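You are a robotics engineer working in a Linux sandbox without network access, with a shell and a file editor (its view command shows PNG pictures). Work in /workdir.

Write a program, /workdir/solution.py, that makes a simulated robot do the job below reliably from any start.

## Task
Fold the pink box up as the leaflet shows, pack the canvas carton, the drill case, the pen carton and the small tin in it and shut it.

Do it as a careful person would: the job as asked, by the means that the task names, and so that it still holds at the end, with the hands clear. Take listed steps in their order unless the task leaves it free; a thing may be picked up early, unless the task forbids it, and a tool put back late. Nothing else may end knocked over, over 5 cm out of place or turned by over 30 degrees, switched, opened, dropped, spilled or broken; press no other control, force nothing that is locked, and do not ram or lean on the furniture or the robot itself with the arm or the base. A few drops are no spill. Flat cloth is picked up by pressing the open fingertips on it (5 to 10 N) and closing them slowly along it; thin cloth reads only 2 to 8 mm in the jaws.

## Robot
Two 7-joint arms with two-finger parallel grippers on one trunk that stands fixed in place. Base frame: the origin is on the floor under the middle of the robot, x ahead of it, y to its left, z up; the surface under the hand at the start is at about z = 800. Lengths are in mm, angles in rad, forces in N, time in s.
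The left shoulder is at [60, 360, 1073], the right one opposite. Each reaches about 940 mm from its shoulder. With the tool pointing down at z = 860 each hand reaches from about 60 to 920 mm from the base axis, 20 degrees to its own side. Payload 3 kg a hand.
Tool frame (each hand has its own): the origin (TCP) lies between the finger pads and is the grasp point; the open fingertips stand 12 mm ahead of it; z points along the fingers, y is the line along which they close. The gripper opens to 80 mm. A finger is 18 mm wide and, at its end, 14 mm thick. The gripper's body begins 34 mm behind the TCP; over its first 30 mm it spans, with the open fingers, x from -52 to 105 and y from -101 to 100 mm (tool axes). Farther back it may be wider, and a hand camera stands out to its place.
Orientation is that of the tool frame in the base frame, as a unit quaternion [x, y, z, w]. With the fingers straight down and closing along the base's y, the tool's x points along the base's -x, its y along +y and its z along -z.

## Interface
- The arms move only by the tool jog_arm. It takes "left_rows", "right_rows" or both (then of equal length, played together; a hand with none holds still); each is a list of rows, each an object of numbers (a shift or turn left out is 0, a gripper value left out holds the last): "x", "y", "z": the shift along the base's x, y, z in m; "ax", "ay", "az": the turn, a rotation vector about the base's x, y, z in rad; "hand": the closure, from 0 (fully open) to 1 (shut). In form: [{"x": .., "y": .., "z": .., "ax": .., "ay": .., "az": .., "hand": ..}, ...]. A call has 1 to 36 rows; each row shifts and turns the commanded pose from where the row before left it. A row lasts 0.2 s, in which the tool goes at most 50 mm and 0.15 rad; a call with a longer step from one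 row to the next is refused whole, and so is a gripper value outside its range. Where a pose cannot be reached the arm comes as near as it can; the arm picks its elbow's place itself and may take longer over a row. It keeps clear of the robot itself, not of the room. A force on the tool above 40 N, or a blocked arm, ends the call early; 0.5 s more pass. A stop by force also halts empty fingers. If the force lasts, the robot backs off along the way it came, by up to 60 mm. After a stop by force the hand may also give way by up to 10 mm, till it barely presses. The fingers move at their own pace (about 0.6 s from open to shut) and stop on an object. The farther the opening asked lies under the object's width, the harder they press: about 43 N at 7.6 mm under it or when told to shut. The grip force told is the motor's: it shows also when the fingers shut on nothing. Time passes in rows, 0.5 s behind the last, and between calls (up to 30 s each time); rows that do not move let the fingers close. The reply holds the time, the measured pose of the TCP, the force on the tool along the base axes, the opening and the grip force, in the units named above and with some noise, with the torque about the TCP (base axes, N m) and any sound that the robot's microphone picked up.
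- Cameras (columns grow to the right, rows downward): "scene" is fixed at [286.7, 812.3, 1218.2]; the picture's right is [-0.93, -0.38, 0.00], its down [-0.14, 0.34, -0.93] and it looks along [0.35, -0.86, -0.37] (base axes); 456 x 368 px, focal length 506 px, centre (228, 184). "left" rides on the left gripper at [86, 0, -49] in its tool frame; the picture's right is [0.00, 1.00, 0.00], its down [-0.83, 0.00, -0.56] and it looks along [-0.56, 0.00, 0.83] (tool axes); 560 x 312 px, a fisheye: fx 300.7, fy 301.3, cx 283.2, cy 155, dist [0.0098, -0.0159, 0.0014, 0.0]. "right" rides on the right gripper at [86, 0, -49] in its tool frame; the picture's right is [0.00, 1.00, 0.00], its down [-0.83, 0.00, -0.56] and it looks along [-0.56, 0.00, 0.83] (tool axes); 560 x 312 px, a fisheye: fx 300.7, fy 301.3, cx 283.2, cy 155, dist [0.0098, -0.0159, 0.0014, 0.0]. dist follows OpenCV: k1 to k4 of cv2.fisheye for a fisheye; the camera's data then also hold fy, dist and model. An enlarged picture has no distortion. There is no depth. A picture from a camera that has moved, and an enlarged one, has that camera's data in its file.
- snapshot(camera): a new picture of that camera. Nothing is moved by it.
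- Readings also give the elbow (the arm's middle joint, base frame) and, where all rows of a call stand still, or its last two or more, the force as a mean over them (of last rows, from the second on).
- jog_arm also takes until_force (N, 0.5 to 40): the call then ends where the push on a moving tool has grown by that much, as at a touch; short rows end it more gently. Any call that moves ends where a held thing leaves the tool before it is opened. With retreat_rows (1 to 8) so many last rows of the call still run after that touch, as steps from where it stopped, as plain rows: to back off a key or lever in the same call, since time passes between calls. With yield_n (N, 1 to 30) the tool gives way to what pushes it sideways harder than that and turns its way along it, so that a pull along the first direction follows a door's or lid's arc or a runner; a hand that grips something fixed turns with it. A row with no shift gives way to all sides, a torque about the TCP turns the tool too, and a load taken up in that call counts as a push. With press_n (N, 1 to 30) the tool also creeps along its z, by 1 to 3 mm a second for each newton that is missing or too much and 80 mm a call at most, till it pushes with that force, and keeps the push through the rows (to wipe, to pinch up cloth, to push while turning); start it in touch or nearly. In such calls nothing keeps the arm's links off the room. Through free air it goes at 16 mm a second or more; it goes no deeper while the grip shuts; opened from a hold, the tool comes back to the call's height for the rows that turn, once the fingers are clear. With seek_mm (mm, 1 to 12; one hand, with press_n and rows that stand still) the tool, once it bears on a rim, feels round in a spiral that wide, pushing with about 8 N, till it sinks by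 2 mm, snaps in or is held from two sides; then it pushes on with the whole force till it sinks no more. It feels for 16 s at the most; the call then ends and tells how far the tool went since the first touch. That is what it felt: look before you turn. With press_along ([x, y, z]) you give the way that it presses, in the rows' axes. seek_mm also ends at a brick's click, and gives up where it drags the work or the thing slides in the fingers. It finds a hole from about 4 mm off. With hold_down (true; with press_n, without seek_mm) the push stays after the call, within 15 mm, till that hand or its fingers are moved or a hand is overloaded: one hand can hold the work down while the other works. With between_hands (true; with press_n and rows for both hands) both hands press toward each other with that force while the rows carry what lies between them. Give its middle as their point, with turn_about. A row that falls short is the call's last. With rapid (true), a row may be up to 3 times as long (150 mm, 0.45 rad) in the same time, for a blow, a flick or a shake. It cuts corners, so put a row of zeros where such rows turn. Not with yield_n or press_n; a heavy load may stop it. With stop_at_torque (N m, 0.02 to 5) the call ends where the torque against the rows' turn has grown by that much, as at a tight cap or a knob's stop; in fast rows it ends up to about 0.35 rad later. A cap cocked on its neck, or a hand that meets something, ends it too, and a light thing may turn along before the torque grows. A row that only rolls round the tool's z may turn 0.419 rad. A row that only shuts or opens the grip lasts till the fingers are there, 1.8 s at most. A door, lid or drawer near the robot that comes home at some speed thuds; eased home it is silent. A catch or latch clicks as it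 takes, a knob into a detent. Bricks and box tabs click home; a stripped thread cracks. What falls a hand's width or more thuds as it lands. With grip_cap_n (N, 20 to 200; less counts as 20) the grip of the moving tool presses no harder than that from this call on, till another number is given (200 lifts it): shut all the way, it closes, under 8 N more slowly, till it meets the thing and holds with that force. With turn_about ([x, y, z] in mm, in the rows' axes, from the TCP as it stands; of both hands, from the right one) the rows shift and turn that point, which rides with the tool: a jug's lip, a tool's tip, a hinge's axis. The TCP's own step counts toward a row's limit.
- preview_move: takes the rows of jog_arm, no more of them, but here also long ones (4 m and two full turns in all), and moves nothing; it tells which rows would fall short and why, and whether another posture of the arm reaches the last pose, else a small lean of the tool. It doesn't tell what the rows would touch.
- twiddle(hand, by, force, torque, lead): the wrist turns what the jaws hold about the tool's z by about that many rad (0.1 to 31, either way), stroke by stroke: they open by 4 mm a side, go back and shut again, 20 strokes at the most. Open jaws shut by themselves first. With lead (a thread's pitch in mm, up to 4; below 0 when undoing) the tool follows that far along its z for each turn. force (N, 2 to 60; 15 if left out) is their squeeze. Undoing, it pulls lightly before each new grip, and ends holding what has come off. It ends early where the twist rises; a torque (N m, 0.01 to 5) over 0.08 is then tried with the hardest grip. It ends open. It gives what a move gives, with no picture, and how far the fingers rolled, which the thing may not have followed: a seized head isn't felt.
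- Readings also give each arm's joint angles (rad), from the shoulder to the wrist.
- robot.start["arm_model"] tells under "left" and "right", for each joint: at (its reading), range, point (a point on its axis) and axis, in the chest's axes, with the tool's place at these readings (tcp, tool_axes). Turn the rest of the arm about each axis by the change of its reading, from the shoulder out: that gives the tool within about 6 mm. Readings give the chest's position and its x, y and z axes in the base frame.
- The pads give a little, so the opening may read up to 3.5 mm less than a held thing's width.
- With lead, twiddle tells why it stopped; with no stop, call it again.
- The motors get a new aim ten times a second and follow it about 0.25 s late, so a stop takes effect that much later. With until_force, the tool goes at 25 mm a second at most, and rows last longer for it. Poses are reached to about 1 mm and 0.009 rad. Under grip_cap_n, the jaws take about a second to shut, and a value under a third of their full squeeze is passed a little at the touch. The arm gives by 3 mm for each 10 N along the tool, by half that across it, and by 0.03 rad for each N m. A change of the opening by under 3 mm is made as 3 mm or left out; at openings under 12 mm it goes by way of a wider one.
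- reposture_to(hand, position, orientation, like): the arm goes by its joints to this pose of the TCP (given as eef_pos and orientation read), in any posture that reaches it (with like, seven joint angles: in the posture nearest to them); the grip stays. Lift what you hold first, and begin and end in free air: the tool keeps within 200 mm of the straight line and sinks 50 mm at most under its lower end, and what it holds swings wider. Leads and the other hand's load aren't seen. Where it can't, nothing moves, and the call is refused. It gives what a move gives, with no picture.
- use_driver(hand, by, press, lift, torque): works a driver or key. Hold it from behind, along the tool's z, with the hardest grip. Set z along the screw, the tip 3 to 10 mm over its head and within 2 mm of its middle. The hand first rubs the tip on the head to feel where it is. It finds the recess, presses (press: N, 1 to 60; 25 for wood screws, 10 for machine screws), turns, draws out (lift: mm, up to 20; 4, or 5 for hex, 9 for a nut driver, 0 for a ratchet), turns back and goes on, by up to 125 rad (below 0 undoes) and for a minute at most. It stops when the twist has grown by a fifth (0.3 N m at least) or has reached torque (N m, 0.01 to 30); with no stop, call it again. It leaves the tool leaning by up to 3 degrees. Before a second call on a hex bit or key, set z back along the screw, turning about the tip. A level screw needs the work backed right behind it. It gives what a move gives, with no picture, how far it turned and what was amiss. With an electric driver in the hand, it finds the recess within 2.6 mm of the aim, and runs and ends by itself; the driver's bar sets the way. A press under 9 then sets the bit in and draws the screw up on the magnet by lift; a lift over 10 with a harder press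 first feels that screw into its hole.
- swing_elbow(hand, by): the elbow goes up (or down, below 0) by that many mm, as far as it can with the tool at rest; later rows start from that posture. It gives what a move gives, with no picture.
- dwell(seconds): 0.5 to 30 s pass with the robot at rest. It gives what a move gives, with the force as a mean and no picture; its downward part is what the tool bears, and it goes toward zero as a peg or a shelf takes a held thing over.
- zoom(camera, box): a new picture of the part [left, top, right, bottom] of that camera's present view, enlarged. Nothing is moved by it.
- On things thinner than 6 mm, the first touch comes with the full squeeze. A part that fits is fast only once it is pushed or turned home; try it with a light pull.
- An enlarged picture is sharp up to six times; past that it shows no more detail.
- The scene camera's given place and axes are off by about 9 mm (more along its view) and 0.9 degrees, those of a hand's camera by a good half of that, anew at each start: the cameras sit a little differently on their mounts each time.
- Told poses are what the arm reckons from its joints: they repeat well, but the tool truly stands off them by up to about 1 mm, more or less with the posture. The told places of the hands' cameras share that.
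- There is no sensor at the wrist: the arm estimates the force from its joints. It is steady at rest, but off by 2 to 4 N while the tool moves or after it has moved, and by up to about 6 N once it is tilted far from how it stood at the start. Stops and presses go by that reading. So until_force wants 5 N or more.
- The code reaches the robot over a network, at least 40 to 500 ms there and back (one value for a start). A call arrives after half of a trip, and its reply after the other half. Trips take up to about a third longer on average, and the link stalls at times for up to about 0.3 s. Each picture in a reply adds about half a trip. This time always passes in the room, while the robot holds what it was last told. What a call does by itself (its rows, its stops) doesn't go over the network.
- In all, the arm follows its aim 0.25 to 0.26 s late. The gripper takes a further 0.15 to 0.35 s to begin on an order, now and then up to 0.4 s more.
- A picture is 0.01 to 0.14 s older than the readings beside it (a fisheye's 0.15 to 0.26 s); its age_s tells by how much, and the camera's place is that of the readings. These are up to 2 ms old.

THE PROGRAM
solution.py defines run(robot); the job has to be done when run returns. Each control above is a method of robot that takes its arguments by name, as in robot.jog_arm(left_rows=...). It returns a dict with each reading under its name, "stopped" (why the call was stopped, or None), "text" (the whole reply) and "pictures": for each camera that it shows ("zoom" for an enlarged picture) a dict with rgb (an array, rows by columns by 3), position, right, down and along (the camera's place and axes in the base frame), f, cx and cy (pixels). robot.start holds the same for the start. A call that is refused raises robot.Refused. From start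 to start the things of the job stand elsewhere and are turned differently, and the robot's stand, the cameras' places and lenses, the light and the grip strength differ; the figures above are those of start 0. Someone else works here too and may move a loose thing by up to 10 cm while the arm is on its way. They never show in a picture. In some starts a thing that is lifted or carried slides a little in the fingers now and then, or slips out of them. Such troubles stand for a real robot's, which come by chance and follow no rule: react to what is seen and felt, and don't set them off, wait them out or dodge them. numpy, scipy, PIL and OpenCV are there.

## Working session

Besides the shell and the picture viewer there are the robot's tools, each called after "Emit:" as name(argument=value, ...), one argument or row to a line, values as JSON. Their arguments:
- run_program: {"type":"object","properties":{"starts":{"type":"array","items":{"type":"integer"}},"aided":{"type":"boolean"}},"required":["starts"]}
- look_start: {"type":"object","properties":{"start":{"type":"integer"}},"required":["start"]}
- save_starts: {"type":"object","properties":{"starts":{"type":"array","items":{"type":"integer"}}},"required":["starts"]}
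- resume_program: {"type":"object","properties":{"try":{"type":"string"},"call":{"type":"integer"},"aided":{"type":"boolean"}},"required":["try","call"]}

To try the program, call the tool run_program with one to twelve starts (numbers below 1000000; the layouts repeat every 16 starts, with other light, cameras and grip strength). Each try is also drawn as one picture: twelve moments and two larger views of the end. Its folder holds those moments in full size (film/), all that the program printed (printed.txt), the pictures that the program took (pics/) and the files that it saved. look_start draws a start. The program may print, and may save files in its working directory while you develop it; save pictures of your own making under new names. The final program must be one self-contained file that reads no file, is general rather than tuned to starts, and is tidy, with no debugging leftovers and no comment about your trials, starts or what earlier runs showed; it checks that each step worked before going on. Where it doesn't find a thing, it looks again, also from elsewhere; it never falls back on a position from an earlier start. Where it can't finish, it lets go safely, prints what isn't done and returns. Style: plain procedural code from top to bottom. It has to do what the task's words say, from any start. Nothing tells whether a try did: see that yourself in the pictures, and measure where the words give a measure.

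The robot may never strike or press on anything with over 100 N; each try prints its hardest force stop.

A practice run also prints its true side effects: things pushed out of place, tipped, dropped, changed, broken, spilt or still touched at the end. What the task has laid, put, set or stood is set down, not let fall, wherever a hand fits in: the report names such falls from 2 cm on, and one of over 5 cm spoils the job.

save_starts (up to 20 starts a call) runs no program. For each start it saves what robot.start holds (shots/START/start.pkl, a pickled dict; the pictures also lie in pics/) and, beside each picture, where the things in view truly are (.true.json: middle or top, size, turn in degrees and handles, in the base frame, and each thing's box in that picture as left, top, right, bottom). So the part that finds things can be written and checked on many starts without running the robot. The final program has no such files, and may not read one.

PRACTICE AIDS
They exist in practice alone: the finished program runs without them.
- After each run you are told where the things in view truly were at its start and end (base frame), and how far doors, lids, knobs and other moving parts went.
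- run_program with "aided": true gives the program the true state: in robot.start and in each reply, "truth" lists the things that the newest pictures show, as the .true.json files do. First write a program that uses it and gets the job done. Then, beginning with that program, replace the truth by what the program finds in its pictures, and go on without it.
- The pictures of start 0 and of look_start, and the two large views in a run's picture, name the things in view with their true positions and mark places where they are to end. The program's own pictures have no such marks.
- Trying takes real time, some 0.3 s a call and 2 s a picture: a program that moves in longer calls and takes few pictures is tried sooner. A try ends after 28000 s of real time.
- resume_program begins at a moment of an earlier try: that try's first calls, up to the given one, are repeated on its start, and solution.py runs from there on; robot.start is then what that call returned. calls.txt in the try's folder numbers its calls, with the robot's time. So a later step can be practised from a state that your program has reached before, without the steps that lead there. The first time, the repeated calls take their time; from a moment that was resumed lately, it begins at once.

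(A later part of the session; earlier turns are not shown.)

```bash
cd /workdir && ls && wc -l src/*.py && cat src/a_head.py src/b_model.py src/e_motion.py
```

```text
dev
pics
runs
shots
solution.py
src
start0
v
   58 src/a_head.py
   84 src/b_model.py
  227 src/c_vision.py
   98 src/d_find.py
  194 src/e_motion.py
  396 src/f_fold.py
  288 src/g_pack.py
  123 src/h_lid.py
   40 src/z_run.py
 1508 total
"""Fold the pink mailer box, pack the four things in it and shut it.

Lengths are in mm and angles in degrees.  The box frame has its origin on the table under the
middle of the box's floor, +Y toward the front wall, +X toward the left side wall and +Z up.
"""
import re
from types import SimpleNamespace

import cv2
import numpy as np
from scipy.spatial.transform import Rotation

UP = np.array([0., 0., 1.])
DOWN = np.diag([-1., 1., -1.])
HANDS = ('left', 'right')
SIDE = {'left': 1, 'right': -1}
SHOULDER = {'left': np.array([60., 360.]), 'right': np.array([60., -360.])}
GRIP_HEIGHT, CARRY_HEIGHT = 21, 30

S = SimpleNamespace()


def rot(axis, deg):
    return Rotation.from_rotvec(np.radians(deg) * np.asarray(axis, float)).as_matrix()


def rx(deg):
    return rot((1, 0, 0), deg)


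def ry(deg):
    return rot((0, 1, 0), deg)


def rz(deg):
    return rot((0, 0, 1), deg)


def cos(deg):
    return np.cos(np.radians(deg))


def sin(deg):
    return np.sin(np.radians(deg))


def heading(v):
    return np.degrees(np.arctan2(v[1], v[0]))


def wrap(deg, period=360):
    return (deg + period / 2) % period - period / 2


def unit(v):
    v = np.asarray(v, float)
    return v / np.linalg.norm(v)


# ---------------------------------------------------------------- the shapes of the things

def mirrored(half):
    return half + [(-x, y) for x, y in reversed(half)]


def box_panels():
    """name: (parent, a point of the crease, the way outward from it, outline), all as they lie flat."""
    panels = {
        'floor': (None, None, None, mirrored([(91.5, -86.5), (91.5, 86.5)])),
        'front wall': ('floor', (0, 86.5), (0, 1), mirrored([(91.5, 86.5), (91.5, 139.7)])),
        'wall top': ('front wall', (0, 139.7), (0, 1), mirrored([(88.5, 139.7), (88.5, 146.3)])),
        'inner wall': ('wall top', (0, 146.3), (0, 1), mirrored(
            [(88.5, 146.3), (85.5, 198), (67, 198), (65, 201), (33, 201), (31, 198)])),
        'back wall': ('floor', (0, -86.5), (0, -1), mirrored([(91.5, -139.8), (91.5, -86.5)])),
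        'lid': ('back wall', (0, -139.8), (0, -1), mirrored([(88, -303), (88, -139.8)])),
        'flap': ('lid', (0, -303), (0, -1), mirrored([(70.5, -347), (82.5, -303)])),
    }
    wing = [(86.7, -146.5), (94, -147), (105, -154), (118.5, -171), (131.5, -194), (131.5, -279), (86.7, -296)]
    ear = [(94, 83.3), (142.7, 83.3), (142.7, 123), (133, 143.3), (94, 143.3)]
    for side, s in SIDE.items():
        wall = [(91.5, -83.3), (144.7, -83.3), (144.7, 83.3), (91.5, 83.3)]
        panels[side + ' wall'] = ('floor', (s * 91.5, 0), (s, 0), [(s * x, y) for x, y in wall])
        panels[side + ' wing'] = ('lid', (s * 86.7, 0), (s, 0), [(s * x, y) for x, y in wing])
        for end, e in (('front', 1), ('back', -1)):
            panels[f'{side} {end} ear'] = (side + ' wall', (0, e * 83.3), (0, e), [(s * x, e * y) for x, y in ear])
    return panels


def outline_points(corners, spacing):
    """Points along a closed outline, and at each the direction that leads out of it."""
    corners = np.array(corners, float)
    ahead = np.roll(corners, -1, 0)
    sense = np.sign(np.sum(corners[:, 0] * ahead[:, 1] - corners[:, 1] * ahead[:, 0]))
    points, outward, is_corner = [], [], []
    for a, b in zip(corners, ahead):
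        n = int(np.ceil(np.linalg.norm(b - a) / spacing))
        along = unit(b - a)
        for i in range(n):
            points.append(np.r_[a + (b - a) * i / n, 0])
            outward.append([sense * along[1], -sense * along[0], 0])
            is_corner.append(i == 0)
    return np.array(points), np.array(outward), np.array(is_corner)


PANELS = box_panels()
OUTLINES = {name: outline_points(panel[3], 6) for name, panel in PANELS.items()}


def box_faces(state):
    """The panels as they stand: (outline, axes, origin, half thickness) in the box frame."""
    frames = {}
    for name, (parent, crease, outward, _) in PANELS.items():
        if parent is None:
            frames[name] = np.eye(3), 1.5 * UP
            continue
        axes, origin = frames[parent]
        fold = rot((outward[1], -outward[0], 0), state[name])
        crease = np.r_[crease, 0]
        frames[name] = axes @ fold, origin + axes @ (crease - fold @ crease)
    return [(OUTLINES[name], axes, origin, 1.5) for name, (axes, origin) in frames.items()]


def rectangle(a, b):
    return outline_points(mirrored([(a / 2, -b / 2), (a / 2, b / 2)]), 4)


def carton_faces(length, width, height):
    faces = [(rectangle(length, width), np.eye(3), height * UP, 0)]
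    for s in (1, -1):
        faces.append((rectangle(length, height), rx(90), np.array([0, s * width / 2, height / 2]), 0))
        faces.append((rectangle(height, width), ry(90), np.array([s * length / 2, 0, height / 2]), 0))
    return faces


def disc(radius):
    return outline_points([(radius * cos(a), radius * sin(a)) for a in range(0, 360, 30)], 3)


def level_face(outline, height):
    return [(outline, np.eye(3), height * UP, 0)]



# ---------------------------------------------------------------- moving the hands

PARK = {'left': np.array([400., 450., 1100.]), 'right': np.array([460., -500., 1100.])}
EASY_POSTURE = [0, 0, 0, 2.25, 0, 1, 0]


def measured(hand):
    return np.array(S.reply[hand + '_eef_pos'], float), Rotation.from_quat(S.reply[hand + '_orientation']).as_matrix()


def opening(hand):
    return S.reply[hand + '_gripper_width']


def force(hand):
    return np.array(S.reply[hand + '_wrist_force'], float)


def closure(width):
    return float(np.clip(1 - width / 80, 0, 1))


def between(start, way, step, turn):
    """The poses, one a row, that lead from start through the waypoints (position, axes[, opening])."""
    poses = []
    p0, r0 = start
    for p1, r1, *width in way:
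        spin = Rotation.from_matrix(r1 @ r0.T).as_rotvec()
        n = int(max(1, np.ceil(np.linalg.norm(p1 - p0) / step), np.ceil(np.linalg.norm(spin) / turn)))
        for t in np.arange(1, n + 1) / n:
            poses.append((p0 + t * (p1 - p0), Rotation.from_rotvec(t * spin).as_matrix() @ r0, *width))
        p0, r0 = p1, r1
    return poses


def rows_for(start, poses):
    rows = []
    for (p0, r0, *_), (p1, r1, *width) in zip([start] + poses, poses):
        numbers = np.r_[(p1 - p0) / 1000, Rotation.from_matrix(r1 @ r0.T).as_rotvec()]
        rows.append(dict(zip(('x', 'y', 'z', 'ax', 'ay', 'az'), map(float, numbers))))
        if width:
            rows[-1]['hand'] = closure(width[0])
    return rows


def move(ways, step=30, turn=0.12, exact=True, **options):
    """Lead the hands through their waypoints, {hand: [...]}.  Returns whether a touch asked for ended it."""
    plans = {hand: between(S.aim[hand], way, step, turn) for hand, way in ways.items()}
    count = max(map(len, plans.values()))
    plans = {hand: plan + [plan[-1][:2]] * (count - len(plan)) for hand, plan in plans.items()}
    for first in range(0, count, 36):
        part = {hand: plan[first:first + 36] for hand, plan in plans.items()}
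        S.reply = S.robot.jog_arm(**{hand + '_rows': rows_for(S.aim[hand], part[hand]) for hand in part}, **options)
        S.aim.update({hand: part[hand][-1][:2] for hand in part})
        S.clicks += S.reply['text'].count('click')
        why = S.reply['stopped']
        short = re.search(r'short by ([\d.]+) mm and ([\d.]+) rad', S.reply['text'])
        if why is None and short and (float(short.group(1)) > 3 or float(short.group(2)) > 0.08):
            why = 'the arm falls short'
        if why is None:
            continue
        aims, S.aim = S.aim, {hand: measured(hand) for hand in HANDS}
        if 'as was asked' in why:
            return True
        if 'falls short' in why and not exact:
            return False
        if 'left the tool' not in why or S.load:
            raise RuntimeError(why)
        # A springy panel has slid off a finger, which does no harm: go on from that row.
        row = re.search(r'row (\d+)', S.reply['text'])
        done = first + (int(row.group(1)) - 1 if row else 0)
        rest = {hand: plans[hand][done:] if hand in plans else [aims[hand]] for hand in HANDS}
        return move(rest, step * 1.01, min(turn * 1.01, 0.149), exact, **options)
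    return False


def shift(hand, by, **options):
    position, axes = S.aim[hand]
    return move({hand: [(position + np.asarray(by, float), axes)]}, **options)


def set_jaws(hand, width, **options):
    move({hand: [(*S.aim[hand], width)]}, **options)


def hand_yaw(axes):
    """The hand's turn about the vertical, counted through the range that the wrist has."""
    return wrap(heading(-axes[:, 0]) - 45) + 45


def travel(hand, position, axes, *width, step=45):
    """Go through free air to a pose, and see that the hand has got there."""
    for _ in range(3):
        here, turned = S.aim[hand]
        way = [(position, axes, *width)]
        if abs(hand_yaw(axes) - hand_yaw(turned)) > 120:
            way.insert(0, ((here + position) / 2, rz((hand_yaw(axes) + hand_yaw(turned)) / 2) @ DOWN, *width))
        move({hand: way + [(position, axes)]}, step=step, turn=0.148, exact=False)
        here, turned = measured(hand)
        if np.linalg.norm(here - position) < 4 and Rotation.from_matrix(turned @ axes.T).magnitude() < 0.04:
            return True
        S.aim[hand] = here, turned
    return False


def approach(hand, position, axes, *width, step=45):
    if not travel(hand, position, axes, *width, step=step):
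        raise RuntimeError(f'the {hand} hand does not reach its place')


def park(hand):
    """Take a free hand out of the way, and bring its arm back into an easy posture."""
    here, axes = S.aim[hand]
    if here[2] < S.table + 200:
        move({hand: [(np.r_[here[:2], S.table + 200], axes)]}, step=45, exact=False)
    travel(hand, PARK[hand], DOWN, 80)
    if posture_is_off(hand):
        S.reply = S.robot.reposture_to(hand=hand, position=list(PARK[hand]), orientation=[0, 1, 0, 0],
                                       like=EASY_POSTURE)
        S.aim[hand] = measured(hand)


def posture_is_off(hand):
    joints = S.reply[hand + '_joint angles']
    return max(abs(joints[0]), abs(joints[2]), abs(joints[4])) > 1.0


def back_off(hand):
    """Let go of whatever card the hand has, and draw it out the way it points."""
    S.aim[hand] = here, axes = measured(hand)
    set_jaws(hand, max(opening(hand), 36))
    move({hand: [(here - 40 * axes[:, 2], axes), (here - 40 * axes[:, 2] + 70 * UP, axes)]}, step=20, exact=False)


def attempt(what, hands, action, is_done, tries=3):
    """Do a step till the check finds it done."""
    for _ in range(tries):
        try:
            action()
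        except RuntimeError as trouble:
            print(f'{what}: {trouble}')
            for hand in hands:
                back_off(hand)
        if is_done():
            return
    raise RuntimeError(f'could not {what}')


# ---------------------------------------------------------------- looking

def box_axes():
    return rz(S.box['yaw'])


def world(point):
    """A point of the box frame in the base frame."""
    return np.array([S.box['x'], S.box['y'], S.table]) + box_axes() @ np.asarray(point, float)


def in_box(point):
    return box_axes().T @ (point - world((0, 0, 0)))


def take_picture(hand):
    pic = dict(S.robot.snapshot(camera=hand)['pictures'][hand], hand=hand)
    pic['clear'] = clear_of_hands(pic)
    return pic


def look_at(hand, target, yaw=0, distance=400, tilt=15):
    """A picture from that far off; with a tilt of 34 degrees the camera looks straight down."""
    axes = rz(yaw) @ ry(tilt) @ DOWN
    travel(hand, target - axes @ (distance * np.array([-0.56, 0, 0.83]) + [86, 0, -49]), axes, 80)
    return take_picture(hand)


def see_box(unknown=None, hand='right', at=(0, -60, 0), distance=400, tilt=15):
    """Look at the box and bring its place and its creases' angles up to date."""
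    unknown = unknown or {}
    loose = [name for name in PANELS if name != 'floor' and S.box[name] > 10]
    for yaw, farther in ((0, 0), (-25 * SIDE[hand], 40), (0, 110)):
        pic = look_at(hand, world(at), yaw, distance + farther, tilt)
        state, share = find_box(pic, S.box, unknown, loose)
        if share > 0.55:
            S.box = state
            return pic
    raise RuntimeError('the box is not to be seen')


def crease_within(name, low, high, **view):
    see_box({name: np.arange(0, 131, 4)}, **view)
    return low <= S.box[name] <= high
```

```bash
cd /workdir && cat src/h_lid.py src/z_run.py dev/tail.py dev/build.py
```

```text
# ---------------------------------------------------------------- shutting the lid

def backward(angle):
    """The direction of a panel behind the tray that is raised by that angle from lying flat."""
    return np.array([0, -cos(angle), sin(angle)])


def on_lid(back, lid, radius):
    """A point on the lid's outside, with the back wall and the lid at these angles from the table."""
    return (0, -86.5, 1.5) + 53.3 * backward(back) + radius * backward(lid) + 1.5 * backward(lid - 90)


def flap_grip(lid, flap, slack=0):
    point = on_lid(lid, lid, 163.2 + slack) + 1.5 * backward(lid + 90) + 34.3 * backward(lid + flap)
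    return world(point), box_axes() @ rx(90 - lid - flap) @ DOWN


def fingertip_on_lid(back, lid, radius, pitch, spin, width):
    """The right hand's foremost fingertip corner on the lid's outside."""
    axes = rx(pitch) @ rz(spin) @ DOWN
    corner = on_lid(back, lid, radius) + (8.6, 0, 0)
    return world(corner - axes @ (-8.6, width / 2 + 12.9, 12.3)), box_axes() @ axes, width


def cradle(open_by, gap=0):
    """One finger behind the back wall and the other on the lid, which stands open by that angle."""
    rise = 1.5 + 8.8 * cos(open_by) - (2 + gap) * sin(open_by)
    axes = rx(open_by + np.degrees(np.arcsin(rise / 80))) @ DOWN
    return world((0, -88.5 - gap, 46) + axes @ (0, 40, -12.3)), box_axes() @ axes, 80


def from_the_front(point, width):
    """The left hand's fingertips, slanting down from the front, with their lower edge at a box point."""
    axes = rx(-45) @ rz(-90) @ DOWN
    return world(point - axes @ (-8.6, 0, 12.3)), box_axes() @ axes, width


def on_flap(open_by, flap):
    lid = 180 - open_by
    return on_lid(90, lid, 163.2) + 1.5 * backward(lid + 90) + 24 * backward(lid + flap) + 1.5 * backward(lid + flap - 90)


def steady_tray():
    """The left fingertips press on the front wall's upper edge."""
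    edge = np.array([0, 84.4, 59.8])
    approach('left', *from_the_front(edge + (0, 40, 80), 60))
    move({'left': [from_the_front(edge + 4 * UP, 60)]})
    move({'left': [from_the_front(edge - 6 * UP, 60)]}, step=5)


def raise_lid():
    """Lift the lid upright by its flap, so that it afterwards stands high enough to get behind."""
    flap = S.box['flap']
    position, axes = flap_grip(S.box['back wall'], flap)
    approach('right', position - 70 * axes[:, 2], axes, 44)
    move({'right': [(position, axes)]}, step=25)
    set_jaws('right', 0)
    if not 1 < opening('right') < 5:
        raise RuntimeError('the jaws have missed the flap')
    up = np.arange(S.box['back wall'] + 4, 89, 4)
    move({'right': [flap_grip(a, flap - 0.2 * a, 1) for a in up]}, step=18)
    move({'right': [flap_grip(a, flap - 0.36 * (a - 40)) for a in range(82, 39, -6)]}, step=25)
    set_jaws('right', 60)
    shift('right', 60 * UP)
    S.box['back wall'] = 26.


def swing_lid_over():
    """Hook the fingers behind the raised lid, and push it up and over till the hand cradles it."""
    begin = S.box['back wall'] - 13
    position, axes, _ = fingertip_on_lid(begin, begin, 150, 38, 90, 0)
    behind = position + box_axes() @ (0, -55, 5)
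    approach('right', behind + 120 * UP, axes, 0)
    move({'right': [(behind, axes), (position, axes)]})
    steps = [(30, 90, 0), (45, 90, 0), (55, 90, 0), (60, 60, 0), (65, 30, 0), (70, 0, 0)]
    steps += [(74, 0, 16), (78, 0, 32), (82, 0, 48), (86, 0, 64), (90, 0, 80)]
    move({'right': [fingertip_on_lid(a, a, 150, 45, spin, width) for a, spin, width in steps]}, step=20, turn=0.148)
    move({'right': [fingertip_on_lid(90, a, radius, pitch, 0, 80)
                    for a, radius, pitch in ((105, 150, 45), (120, 140, 42), (135, 110, 36), (145, 85, 30))]}, step=20)
    move({'right': [cradle(35, 8), cradle(34)]}, step=5, turn=0.06)


def tuck_flap():
    """The left fingertips bend the flap in behind the front wall while the right hand lowers the lid."""
    shift('left', box_axes() @ (0, 70, 20))
    move({'right': [cradle(28), cradle(21)]}, step=5, turn=0.06)
    move({'left': [from_the_front(on_flap(21, 64) + off, 40) for off in ((0, 25, 20), (0, 5, 3))]}, step=25)
    move({'left': [from_the_front(on_flap(21, a), 40) for a in (70, 85, 95, 105, 116)]}, step=4)
    move({'left': [from_the_front(on_flap(a, 116), 40) for a in (19, 17, 15, 13.5)],
          'right': [cradle(a) for a in (19, 17, 14.5, 12)]}, step=40)
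    move({'left': [from_the_front(np.array(point), 40) for point in ((0, 100, 75), (0, 160, 130))]}, step=25)
    move({'right': [cradle(6), cradle(0)]}, step=5, turn=0.04)
    shift('right', box_axes() @ (0, -3, 8), step=4)
    shift('right', 120 * UP, step=20)
    S.box.update({'back wall': 88., 'lid': 92., 'flap': 87.})


def close_lid():
    steady_tray()
    for _ in range(2):
        if S.box['back wall'] < 21:
            raise_lid()
            see_box({'back wall': np.arange(0, 61, 3), 'flap': np.arange(40, 91, 5)}, at=(0, -230, 40), distance=330)
    if S.box['back wall'] < 21:
        raise RuntimeError('the lid does not stay raised')
    swing_lid_over()
    tuck_flap()


def lid_is_shut():
    park('left')
    see_box({'lid': np.arange(0, 101, 4), 'flap': np.arange(50, 111, 6)}, at=(0, 0, 30), distance=330, tilt=5)
    return S.box['lid'] > 85 and S.box['flap'] > 75


def shut_lid():
    park('left')
    park('right')
    place_tray(100, 0, (0, -130, 0), slack=12)
    attempt('shut the lid', HANDS, close_lid, lid_is_shut, tries=1)
    park('right')

# ---------------------------------------------------------------- the job

STEPS = (
    ('look round', survey),
    ("lay the blank at the table's edge", lay_blank),
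    ("calibrate the left hand's camera", calibrate_left),
    ('fold the side walls', fold_side_walls),
    ('fold the ears', fold_ears),
    ('roll the front wall', fold_front),
    ("fold the lid's wings", fold_wings),
    ("fold the lid's flap", fold_flap),
    ('set the wings upright', set_wings),
    ('pack the four things', pack),
    ('shut the lid', shut_lid),
)


def let_go():
    for hand in HANDS:
        try:
            back_off(hand)
            park(hand)
        except (RuntimeError, S.robot.Refused) as trouble:
            print(f'The {hand} hand could not be taken clear: {trouble}')


def run(robot):
    S.robot, S.reply = robot, robot.start
    S.aim = {hand: measured(hand) for hand in HANDS}
    S.mount = {hand: np.zeros(6) for hand in HANDS}
    S.table, S.holding, S.load, S.clicks = 800., set(), None, 0
    for i, (_, step) in enumerate(STEPS):
        try:
            step()
        except (RuntimeError, robot.Refused) as trouble:
            print(f'Stopped: {trouble}.  Not done: ' + '; '.join(what for what, _ in STEPS[i:]) + '.')
            let_go()
            return
    print('The box is folded, packed and shut.')


# ======================= DEV TAIL =======================
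import pickle as _pk, traceback as _tb, glob as _gl, sys as _sys
np.set_printoptions(precision=1, suppress=True, linewidth=200)
_D = SimpleNamespace(n=0, T={}, pics=[], last={})
def _log(*a):
    with open('log.txt', 'a') as f: print(*a, file=f)
_TN = {'left side': 'left wall', 'right side': 'right wall', 'left lid wing': 'left wing', 'right lid wing': 'right wing', 'lid flap': 'flap'}
def _ab(n): return {'front wall': 'FW', 'back wall': 'BW', 'left wing': 'lwg', 'right wing': 'rwg', 'flap': 'flap', 'lid': 'lid'}.get(n, ''.join(w[0] for w in n.split()))
def _wrapcall(robot, name):
    f = getattr(robot, name)
    def g(**k):
        r = f(**k); _D.n += 1
        if r.get('truth') and r.get('pictures'):
            _D.last = {_TN.get(t['name'].replace('pink box ', ''), t['name'].replace('pink box ', '')): t for t in r['truth']}; _D.T.update(_D.last)
        if name in ('jog_arm', 'reposture_to'):
            fr = _sys._getframe(1); who = []
            while fr and len(who) < 2:
                if fr.f_code.co_name not in ('move', 'shift', 'set_jaws', 'g', '<lambda>', 'attempt'): who.append(fr.f_code.co_name)
                fr = fr.f_back
            extra = [l[:150] for l in r['text'].split('\n') if not l.startswith(('time_s', 'left_', 'right_', 'chest', 'left joints', 'right joints', 'stops so far')) and l.strip()]
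            s = ''
            for h in HANDS:
                if h + '_rows' in k or k.get('hand') == h:
                    p = np.array(r[h + '_eef_pos']); s += f" {h[0]} {in_box(p) if hasattr(S, 'box') else p} F {np.array(r[h + '_wrist_force'])} w {r[h + '_gripper_width']} J [{' '.join('%.2f' % q for q in r[h + '_joint angles'])}]"
            _log('!' if extra else '#', _D.n, '<'.join(who), s, *extra)
        return r
    return g
class _R: pass
_take = take_picture
def take_picture(hand):
    pic = _take(hand); _D.pics.append(dict(n=_D.n, pic=pic, truth=_D.last, mount={h: S.mount[h].copy() for h in HANDS}, box=dict(getattr(S, 'box', {})), table=S.table)); return pic
_find_box = find_box
def find_box(pic, state, unknown, loose):
    st, cover = _find_box(pic, state, unknown, loose); _D.pics[-1].update(args=(dict(state), unknown, loose), result=dict(st))
    s = f"@ {_D.n} {pic['hand'][0]} box {st['x']:.1f},{st['y']:.1f},{st['yaw']:.1f} cov {cover:.2f}"
    t = _D.last.get('pink box')
    if t: s += f" err {st['x'] - t['centre'][0]:.1f},{st['y'] - t['centre'][1]:.1f},{wrap(st['yaw'] - t['yaw'] - 180):.1f}"
    for n in PANELS:
        if n != 'floor' and (n in unknown or (n in _D.last and abs(_D.last[n]['now'] - st[n]) > 3)):
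            s += f" {_ab(n)}={st[n]:.0f}" + (f"({_D.last[n]['now']:.0f})" if n in _D.last else '')
    _log(s); return st, cover
_find_item = find_item
def find_item(pic, name, near, reach, z=0.):
    r = _find_item(pic, name, near, reach, z); t = _D.last.get(name)
    _log('i', _D.n, pic['hand'][0], name, '-' if r is None else f"{r['x']:.0f},{r['y']:.0f},{r['yaw']:.0f} s {r['score']:.2f}",
         '' if not t else f"truth {t['centre']}" if r is None else f"err {r['x'] - t['centre'][0]:.1f},{r['y'] - t['centre'][1]:.1f},{wrap(r['yaw'] - t['yaw'], 180):.0f} z {t['centre'][2]} tilt {t['tilt']}")
    return r
def print(*a, **k):
    if 'file' in k: return __builtins__['print'](*a, **k) if isinstance(__builtins__, dict) else __builtins__.print(*a, **k)
    _log('P', *a); _sys.stdout.write(' '.join(map(str, a)) + '\n')
def _stage(i, what, step):
    def f():
        if i == _FIRST and _STATE:
            d = _pk.load(open(_gl.glob(f'/workdir/runs/{_STATE}*/state{i}.pkl')[0], 'rb')); _D.n = d.pop('n'); vars(S).update(d)
        _pk.dump({'n': _D.n, **{k: v for k, v in vars(S).items() if k not in ('robot',)}}, open(f'state{i}.pkl', 'wb'))
        _log('==', i, what, 'call', _D.n); step()
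        if i == 0: _log('S', 'table', round(S.table, 1), 'edge', round(S.edge), 'leaflet', np.array(S.leaflet), 'lane', round(S.lane), S.mount['right'])
    return what, f
STEPS = [_stage(i, *s) for i, s in enumerate(STEPS)][_FIRST:_LAST + 1]
_run = run
def run(robot):
    r = _R(); r.start, r.Refused = robot.start, robot.Refused
    for n in ('jog_arm', 'snapshot', 'reposture_to', 'dwell', 'zoom', 'preview_move', 'swing_elbow'): setattr(r, n, _wrapcall(robot, n))
    try: _run(r)
    except Exception: _log(_tb.format_exc())
    _pk.dump({'n': _D.n, **{k: v for k, v in vars(S).items() if k not in ('robot',)}}, open(f'state{_LAST + 1}.pkl', 'wb'))
    _log('== end call', _D.n)
    for p in _D.pics: p['pic']['clear'] = p['pic']['clear'].astype(np.uint8)
    _pk.dump(_D.pics, open('pics.pkl', 'wb'))
"""build.py final | dev [first last state_run]"""
import sys,glob,re
s=''.join(open(f).read() for f in sorted(glob.glob('/workdir/src/*.py')))
s=re.sub(r'\n{4,}','\n\n\n',s)
if sys.argv[1]=='dev':
    a=sys.argv[2:]+['0','99',''][len(sys.argv)-2:]
    s+=f"\n_FIRST, _LAST, _STATE = {a[0]}, {a[1]}, '{a[2]}'\n"+open('/workdir/dev/tail.py').read()
open('/workdir/solution.py','w').write(s); compile(s,'s','exec')
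```

```bash
cd /workdir && cat src/f_fold.py
```

```text
# ---------------------------------------------------------------- first look round

def find_blank():
    """Search the table for the flat blank."""
    flat = {name: 0. for name in PANELS if name != 'floor'}
    for x, y in ((420, -380), (520, -250), (520, -520), (380, -100)):
        travel('right', np.array([x, y, 1130.]), DOWN, 80)
        pic = take_picture('right')
        state, score = search(pic, pink(pic)[1], box_faces, dict(flat, x=x + 250., y=float(y)), (260, 300),
                              np.arange(-180, 180, 4), 3, 5)
        if score > 0.6:
            S.box = fit([(pic, pink(pic)[0])], box_faces, state, dict(x=20, y=20, yaw=5), (10, 6, 4))[0]
            return pic
    raise RuntimeError('the pink box is not to be seen')


def mount_spread(hand):
    return {(hand, i): 8 if i < 3 else 0.7 for i in range(6)}


def feel_table():
    """The table's height, from a touch on the blank's floor."""
    spot = world((30, 0, 15.3))
    approach('right', spot + 30 * UP, DOWN, 0)
    if shift('right', -50 * UP, step=5, until_force=7):
        S.table = measured('right')[0][2] - 15.5
    shift('right', 60 * UP)


def calibrate_right():
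    """The blank, seen from several sides, shows how the camera sits on the hand."""
    for _ in range(3):
        S.mount['right'] = np.zeros(6)
        find_blank()
        feel_table()
        pics = [find_blank()]
        pics += [look_at('right', world((0, -70, 0)), yaw, distance, tilt)
                 for yaw, distance, tilt in ((70, 400, 10), (0, 300, 5), (-70, 400, 10))]
        S.box, share = fit([(pic, pink(pic)[0]) for pic in pics], box_faces, S.box,
                           {'x': 30, 'y': 30, 'yaw': 10, **mount_spread('right')}, (16, 10, 6, 4, 3, 3))
        if share > 0.85:
            return pics[0]
    raise RuntimeError("the right hand's pictures do not agree")


def survey():
    """Calibrate, find the table's edge, the leaflet and the four things, and choose where to work."""
    park('left')
    overview = calibrate_right()
    for x, y in ((450, -50), (420, 20), (480, -120)):
        travel('right', np.array([x, y, 1130.]), DOWN, 80)
        pic = take_picture('right')
        score, edge, slope = find_table_edge([overview, pic], (S.box['x'], S.box['y']))
        S.leaflet = find_leaflet(pic, edge)
        if score > 0.14 and S.leaflet:
            break
    else:
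        raise RuntimeError("the table's edge or the leaflet is not to be seen")
    S.edge = edge + slope * (-270 - S.box['y'])
    found = {name: find_item(pic, name, (S.edge + 110, 80), (130, 330)) for name in ITEMS}
    S.items = {name: state for name, state in found.items() if state}
    nearest = min([item_corners(name, state)[:, 1].min() for name, state in S.items.items()] + [S.leaflet[1] + 20])
    S.lane = min(-270, nearest - 165)
    S.free_y = min(nearest, S.leaflet[1])


# ---------------------------------------------------------------- laying the blank at the table's edge

def drag_blank(spot, by, twist):
    """Press the open fingertips on the blank at a spot, and drag it by a shift and a twist."""
    yaw = wrap(S.box['yaw'] + twist / 2, 180) - twist / 2
    start, axes = world((*spot, 15.3)), rz(yaw) @ DOWN
    approach('right', start + 40 * UP, axes, 80)
    move({'right': [(start + 3 * UP, axes)]})
    move({'right': [(start - 10 * UP, axes)]}, step=6)
    if abs(measured('right')[0][2] - start[2]) < 2:
        move({'right': [(start - 10 * UP + np.r_[by, 0], rz(twist) @ axes)]}, step=15, turn=0.08)
    shift('right', 40 * UP, step=15)


def lay_blank():
    """Turn the blank, well away from the other things, till its front part hangs over the table's edge."""
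    middle, pivot = (0, -75), (-85, -113.5)
    goal = np.array([S.edge + 3, S.lane])
    turning_place = np.array([S.edge + 85, min(S.free_y - 385, S.lane - 85)])
    for _ in range(24):
        see_box()
        twist = wrap(90 - S.box['yaw'])
        miss = goal - world((0, 0, 0))[:2]
        if np.linalg.norm(miss) < 6 and abs(twist) < 2.5:
            return
        spot, now = pivot, world((*pivot, 0))[:2]
        by = (turning_place if abs(twist) > 35 else goal + (rz(90) @ (*pivot, 0))[:2]) - now
        if abs(twist) > 35 and (by[1] < -35 or abs(by[0]) > 40):
            spot, twist = middle, 0
            by[0] = np.clip(by[0], -max(40, -by[1] / 2), max(40, -by[1] / 2))
        by *= 1.1 * min(1, 90 / np.linalg.norm(by))
        try:
            drag_blank(spot, by, np.clip(1.2 * twist, -25, 25))
        except RuntimeError as trouble:
            print(f'drag the blank: {trouble}')
            back_off('right')
    raise RuntimeError("could not lay the blank at the table's edge")


def calibrate_left():
    for _ in range(3):
        see_box()
        park('right')
        S.mount['left'] = np.zeros(6)
        pics = [look_at('left', world((130, -30, 0)), yaw, distance, tilt)
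                for yaw, distance, tilt in ((-50, 360, 0), (0, 330, 10))]
        share = fit([(pic, pink(pic)[0]) for pic in pics], box_faces, S.box, mount_spread('left'),
                    (16, 10, 6, 4, 3, 3))[1]
        park('left')
        if share > 0.8:
            return
    raise RuntimeError("the left hand's pictures do not agree")


# ---------------------------------------------------------------- folding a panel that hangs over the edge

def clamp_and_fold(name, crease, length, top):
    """Take the panel by its free edge, swing it well past upright so that the crease sets, and let go."""
    hinge, outward = world((*crease, 1.5)), box_axes() @ (*PANELS[name][2], 0)
    side = np.sign(np.cross(UP, outward) @ (1, -0.3, 0))

    def on_panel(angle, radius):
        along, across = outward * cos(angle) + UP * sin(angle), UP * cos(angle) - outward * sin(angle)
        return hinge + radius * along, np.c_[np.cross(side * across, -along), side * across, -along]

    radius = length - 0.7
    begin = S.box[name]
    if begin < 14:
        # The jaws come slanting, as the hand's body has no room for more, and wedge the edge between them.
        begin, wedge = 30, 11
        axes = on_panel(begin, 0)[1]
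        bite = hinge + length * outward - 1.5 * UP + side * axes[:, 1] * wedge / 2 + 0.7 * axes[:, 2]
        approach('right', bite + 40 * outward + 90 * UP, axes, 50)
        move({'right': [(bite + 35 * outward + 10 * UP, axes), (bite, axes)]}, step=35)
        set_jaws('right', wedge + 2)
    else:
        begin = max(begin, 30)
        position, axes = on_panel(begin, radius + 40)
        approach('right', position + 60 * UP, axes, 50)
        move({'right': [(position, axes)]})
    move({'right': [on_panel(begin, radius)]}, step=10)
    set_jaws('right', 0)
    if opening('right') < 1:
        raise RuntimeError('the jaws have missed the card')
    move({'right': [on_panel(a, radius) for a in np.linspace(begin, top, 14)[1:]]}, turn=0.148)
    move({'right': [on_panel(a, radius) for a in np.linspace(top, 75, 8)[1:]]}, turn=0.148)
    set_jaws('right', 30)
    position, axes = S.aim['right']
    move({'right': [(position - 40 * axes[:, 2], axes), (position + 90 * UP, on_panel(90, radius)[1])]})
    S.box[name] = 65.


def fold_panel(name, crease, length, top):
    attempt(f'fold the {name}', ['right'], lambda: clamp_and_fold(name, crease, length, top),
            lambda: crease_within(name, 50, 100, at=(0, min(crease[1] + 110, -40), 0)))


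def fold_side_walls():
    see_box()
    for side in ('right', 'left'):
        fold_panel(side + ' wall', (SIDE[side] * 91.5, 68), 53.25, 130)


# ---------------------------------------------------------------- ears

def leaning(side, lean):
    """Hand axes for a side wall: the jaws across it, the hand leaning outward, the camera toward the front."""
    return box_axes() @ ry(SIDE[side] * lean) @ rz(-90) @ DOWN


def wall_pose(side, y, angle, radius=46, spin=0):
    position = world((SIDE[side] * (91.5 + radius * cos(angle)), y, 1.5 + radius * sin(angle)))
    return position, leaning(side, 90 - angle) @ rz(spin)


def hold_wall(side, y, radius=46, spin=0):
    """The hand of that side takes hold of its side wall."""
    position, axes = wall_pose(side, y, np.clip(S.box[side + ' wall'], 66, 90), radius, spin)
    approach(side, position - 45 * axes[:, 2] + 50 * UP, axes, 50)
    move({side: [(position - 45 * axes[:, 2], axes), (position, axes)]}, step=25)
    set_jaws(side, 0)
    if not 1 < opening(side) < 5:
        raise RuntimeError(f'the {side} hand has missed its wall')
    S.holding.add(side)


def release_wall(hand):
    if hand in S.holding:
        S.holding.discard(hand)
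        set_jaws(hand, 40)
        position, axes = S.aim[hand]
        move({hand: [(position - 40 * axes[:, 2], axes), (position - 40 * axes[:, 2] + 50 * UP, axes)]})


def push_ear(side, end):
    """While the other hand holds the box, swing the ear right round with shut fingers, so that its crease sets."""
    other = 'left' if side == 'right' else 'right'
    s, e = SIDE[side], 1 if end == 'front' else -1
    if other not in S.holding:
        hold_wall(other, -10 * e if other == 'left' else 0)
    release_wall(side)
    stretch = np.linalg.norm(world((s * 138, e * 125, 0))[:2] - SHOULDER[side])
    axes = ry(-np.clip((stretch - 760) / 3, 0, 20)) @ leaning(side, 10)

    def beside(angle, gap=14, z=42):
        x, y = 106 - 42 * sin(angle) + gap * cos(angle), 83.3 + 42 * cos(angle) + gap * sin(angle)
        return world((s * x, e * y, z)), axes

    approach(side, *beside(0, 32, 122), 0)
    move({side: [beside(0, 32)]})
    move({side: [beside(a) for a in np.linspace(0, 178, 13)]})
    move({side: [beside(a) for a in np.linspace(178, 60, 5)] + [beside(60, z=130)]})
    S.box.update({f'{side} {end} ear': 90., side + ' wall': 56., other + ' wall': 69.})


def ear_is_in(side, end):
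    name = f'{side} {end} ear'
    see_box({name: np.arange(0, 121, 6), side + ' wall': np.arange(40, 91, 5)}, side,
            (SIDE[side] * 150, 50 if end == 'front' else -70, 0), 320)
    return S.box[name] > 72


def fold_ears():
    for side, end in (('right', 'front'), ('left', 'front'), ('left', 'back'), ('right', 'back')):
        attempt(f'fold the {side} {end} ear', [side], lambda: push_ear(side, end), lambda: ear_is_in(side, end))


# ---------------------------------------------------------------- the front wall and the inner wall

def two_fingers(tip, toward, width, pitch, face=None):
    """A pose with one fingertip at a box point and the other finger that way from it.

    pitch points the fingers toward the back; with face (a normal) the fingertip lies against that plane.
    """
    y = unit(toward)
    z = rx(-pitch) @ -UP
    z = unit(z - y * (z @ y))
    x = np.cross(y, z)
    tip = np.array(tip, float)
    if face is not None:
        tip += face * (8.6 * abs(x @ face) + 6.45 * abs(y @ face))
    return world(tip + y * (width / 2 + 6.45) - z * 12.3), box_axes() @ np.c_[x, y, z], width


def on_inner_wall(x, front, curl, radius):
    """A point on the outside of the inner wall, and the normal there, as it is curled over the front wall."""
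    def ray(angle):
        return np.array([0, cos(angle), sin(angle)])

    top = min(0.85 * curl, 90)
    point = np.array([x, 86.5, 1.5]) + 53.2 * ray(front) + 6.6 * ray(front + top) + (radius - 6.6) * ray(front + curl)
    return point + 1.5 * ray(front + curl - 90), ray(front + curl - 90)


def curl_over(front, curl, radius, low, pitch):
    """One finger curls the inner wall while the other keeps the left wall upright."""
    point, normal = on_inner_wall(34, front, curl, radius)
    toward = np.array([59, -20, min(0, low - (point + 8 * normal)[2])])
    return two_fingers(point, toward, min(80, np.linalg.norm(toward) - 6.45), pitch, normal)


def roll_front():
    """Raise the front wall, roll the inner wall over the ears, and press its tabs home."""
    hold_wall('right', -55, 40, 180)
    move({'right': [wall_pose('right', -55, a, 40, 180) for a in (72, 81, 90)]})
    shift('right', -7 * UP, step=4)

    approach('left', *two_fingers((57, 222, 110), (58, -10, -20), 80, 25))
    move({'left': [two_fingers(tip, (58, -10, -20), 80, 25) for tip in ((57, 222, 20), (57, 215, -25), (57, 196, -25))]})
    move({'left': [two_fingers((57, 86.5 + r * cos(a), 1.5 + r * sin(a)), (58, -10 - a / 9, -20 - a / 9), 80, 25)
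                   for a, r in ((5, 101), (20, 98), (35, 95), (50, 92), (65, 90))]}, step=15)
    point, normal = on_inner_wall(57, 88, 5, 36)
    move({'left': [two_fingers(point, (58, -20, -44), 80, 10, normal)]}, step=15)
    for front, curl, radius, low, pitch in ((90, 15, 36, 42, 10), (90, 45, 40, 39, 5), (90, 70, 44, 36, 0),
                                            (88, 82, 40, 33, 0), (88, 92, 38, 33, 0), (89, 110, 38, 33, 0),
                                            (89, 130, 38, 33, -5), (89, 150, 38, 33, -8)):
        move({'left': [curl_over(front, curl, radius, low, pitch)]}, step=10)

    # Swing the free finger round to the front, and pinch the two walls together with the inner finger low.
    way = []
    for i, angle in enumerate((-20, 0, 25, 50, 70, 90)):
        point, normal = on_inner_wall(34 + 3 * i, 89, 155, 38)
        way.append(two_fingers(point, (cos(angle), sin(angle), 0), 80, 0, normal))
    move({'left': way}, turn=0.148)
    for y, z, width in ((47.5, 18, 45), (55.5, 14, 24)):
        move({'left': [two_fingers((49, y, z), (0, cos(9), sin(9)), width, 0)]})
    press_tabs_home()


def press_tabs_home():
    """The inner finger keeps the inner wall over its slots while the palm presses on the wall's top."""
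    middle, heard = 83.2, S.clicks
    for push in (1.5, 3, 0, 4):
        move({'left': [two_fingers((49, middle - 11.2, 15), (0, cos(9), sin(9)), 3.5, 0)]})
        set_jaws('left', 0)
        for lean in (0, -5, 2):
            move({'left': [two_fingers((49, middle - 11.2, 15), (0, cos(lean), sin(lean)), 9.6, 0)[:2]]}, turn=0.08)
        middle = in_box(measured('left')[0])[1]
        set_jaws('left', 13)
        for z in (14, 10, 6, 2, -1):
            move({'left': [two_fingers((49, middle - 11.2 + push, z), (0, cos(3), sin(3)), 13, 0)[:2]]}, step=4)
        if S.clicks > heard and in_box(measured('left')[0])[2] < 22.5:
            break
    set_jaws('left', 40)
    shift('left', 55 * UP)
    shift('left', box_axes() @ (90, 0, 60))


def front_is_locked():
    park('left')
    release_wall('right')
    S.box.update({name: 90. for name in ('front wall', 'wall top', 'inner wall', 'left wall', 'right wall')})
    see_box({name: np.arange(30, 96, 5) for name in ('front wall', 'left wall', 'right wall')})
    return min(S.box[name] for name in ('front wall', 'left wall', 'right wall')) > 82


def fold_front():
    release_wall('left')
    park('left')
    place_tray(35, 60, (0, -60, 0))
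    attempt('roll the front wall', ['left'], roll_front, front_is_locked, tries=1)
    S.box.update({name: 90. for name in PANELS if name.endswith(('ear', 'wall', 'top')) and name != 'back wall'})


# ---------------------------------------------------------------- the lid's wings and flap

def slide_tray(x, y, yaw):
    """Move the tray over the table by its right wall."""
    hold_wall('right', -30, 40, 180)
    position, axes = measured('right')
    position, axes = in_box(position), box_axes().T @ axes
    begin = np.array([S.box['x'], S.box['y'], S.box['yaw']])
    way = []
    for t in np.linspace(0, 1, 13):
        S.box.update(zip(('x', 'y', 'yaw'), begin + t * (np.array([x, y, yaw]) - begin)))
        way.append((world(position), box_axes() @ axes))
    move({'right': way}, step=25, turn=0.1)
    release_wall('right')


def place_tray(inset, yaw, at, slack=8):
    def is_there():
        see_box(at=at)
        return np.hypot(S.box['x'] - S.edge - inset, S.box['y'] - S.lane) < slack and abs(S.box['yaw'] - yaw) < 4

    attempt('move the tray', ['right'], lambda: slide_tray(S.edge + inset, S.lane, yaw), is_there)


def flatten_wing(side):
    """One finger holds the lid down while the other lays the wing flat on it, so that the wing then stays upright."""
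    hinge, outward = world((SIDE[side] * 86.7, -237, 0)), box_axes() @ (SIDE[side], 0, 0)
    anchor = -61

    def pad_at(x, z, lift, roll=None, width=None):
        if roll is None:
            roll, width = heading((x - anchor, z - 3)), np.hypot(x - anchor, z - 3) - 12.9
        across, along = outward * cos(roll) + UP * sin(roll), outward * sin(roll) - UP * cos(roll)
        y = across * np.sign(np.cross(outward, -UP) @ (-1, -0.5, 0))
        position = hinge + outward * x + UP * (z + lift) - across * width / 2 - along * 12.3
        return position, np.c_[np.cross(y, along), y, along], width

    approach('right', *pad_at(30, 18, 70))
    move({'right': [pad_at(30, 18, 3)]})
    move({'right': [pad_at(30, 18, -10)]}, step=5)
    press = np.clip(10 + (22 - force('right')[2]) / 2, 7, 14)
    arc = ((21, 21), (12, 25), (4, 27), (-4, 27), (-12, 25), (-20, 21), (-26, 15), (-30, 10), (-31, 7.5))
    move({'right': [pad_at(x, z, -press) for x, z in arc]}, step=2.5, turn=0.04)
    move({'right': [pad_at(x, z, 0, 0, 17)[:2] for x, z in ((-30, 9), (-27, 18), (-17, 33), (-2, 43), (8, 60))]}, step=8)
    shift('right', 50 * UP)
    S.box[side + ' wing'] = 92.


def fold_wings():
    place_tray(195, -90, (0, -130, 0))
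    for side in HANDS:
        fold_panel(side + ' wing', (SIDE[side] * 86.7, -260), 44, 124)


def fold_flap():
    place_tray(97, -25, (0, -130, 0))
    fold_panel('flap', (0, -303), 44, 124)


def set_wings():
    place_tray(100, 0, (0, -130, 0))
    for side in HANDS:
        attempt(f'set the {side} wing upright', ['right'], lambda: flatten_wing(side),
                lambda: crease_within(side + ' wing', 85, 110, at=(0, -150, 0), tilt=27 - 12 * SIDE[side]))
```

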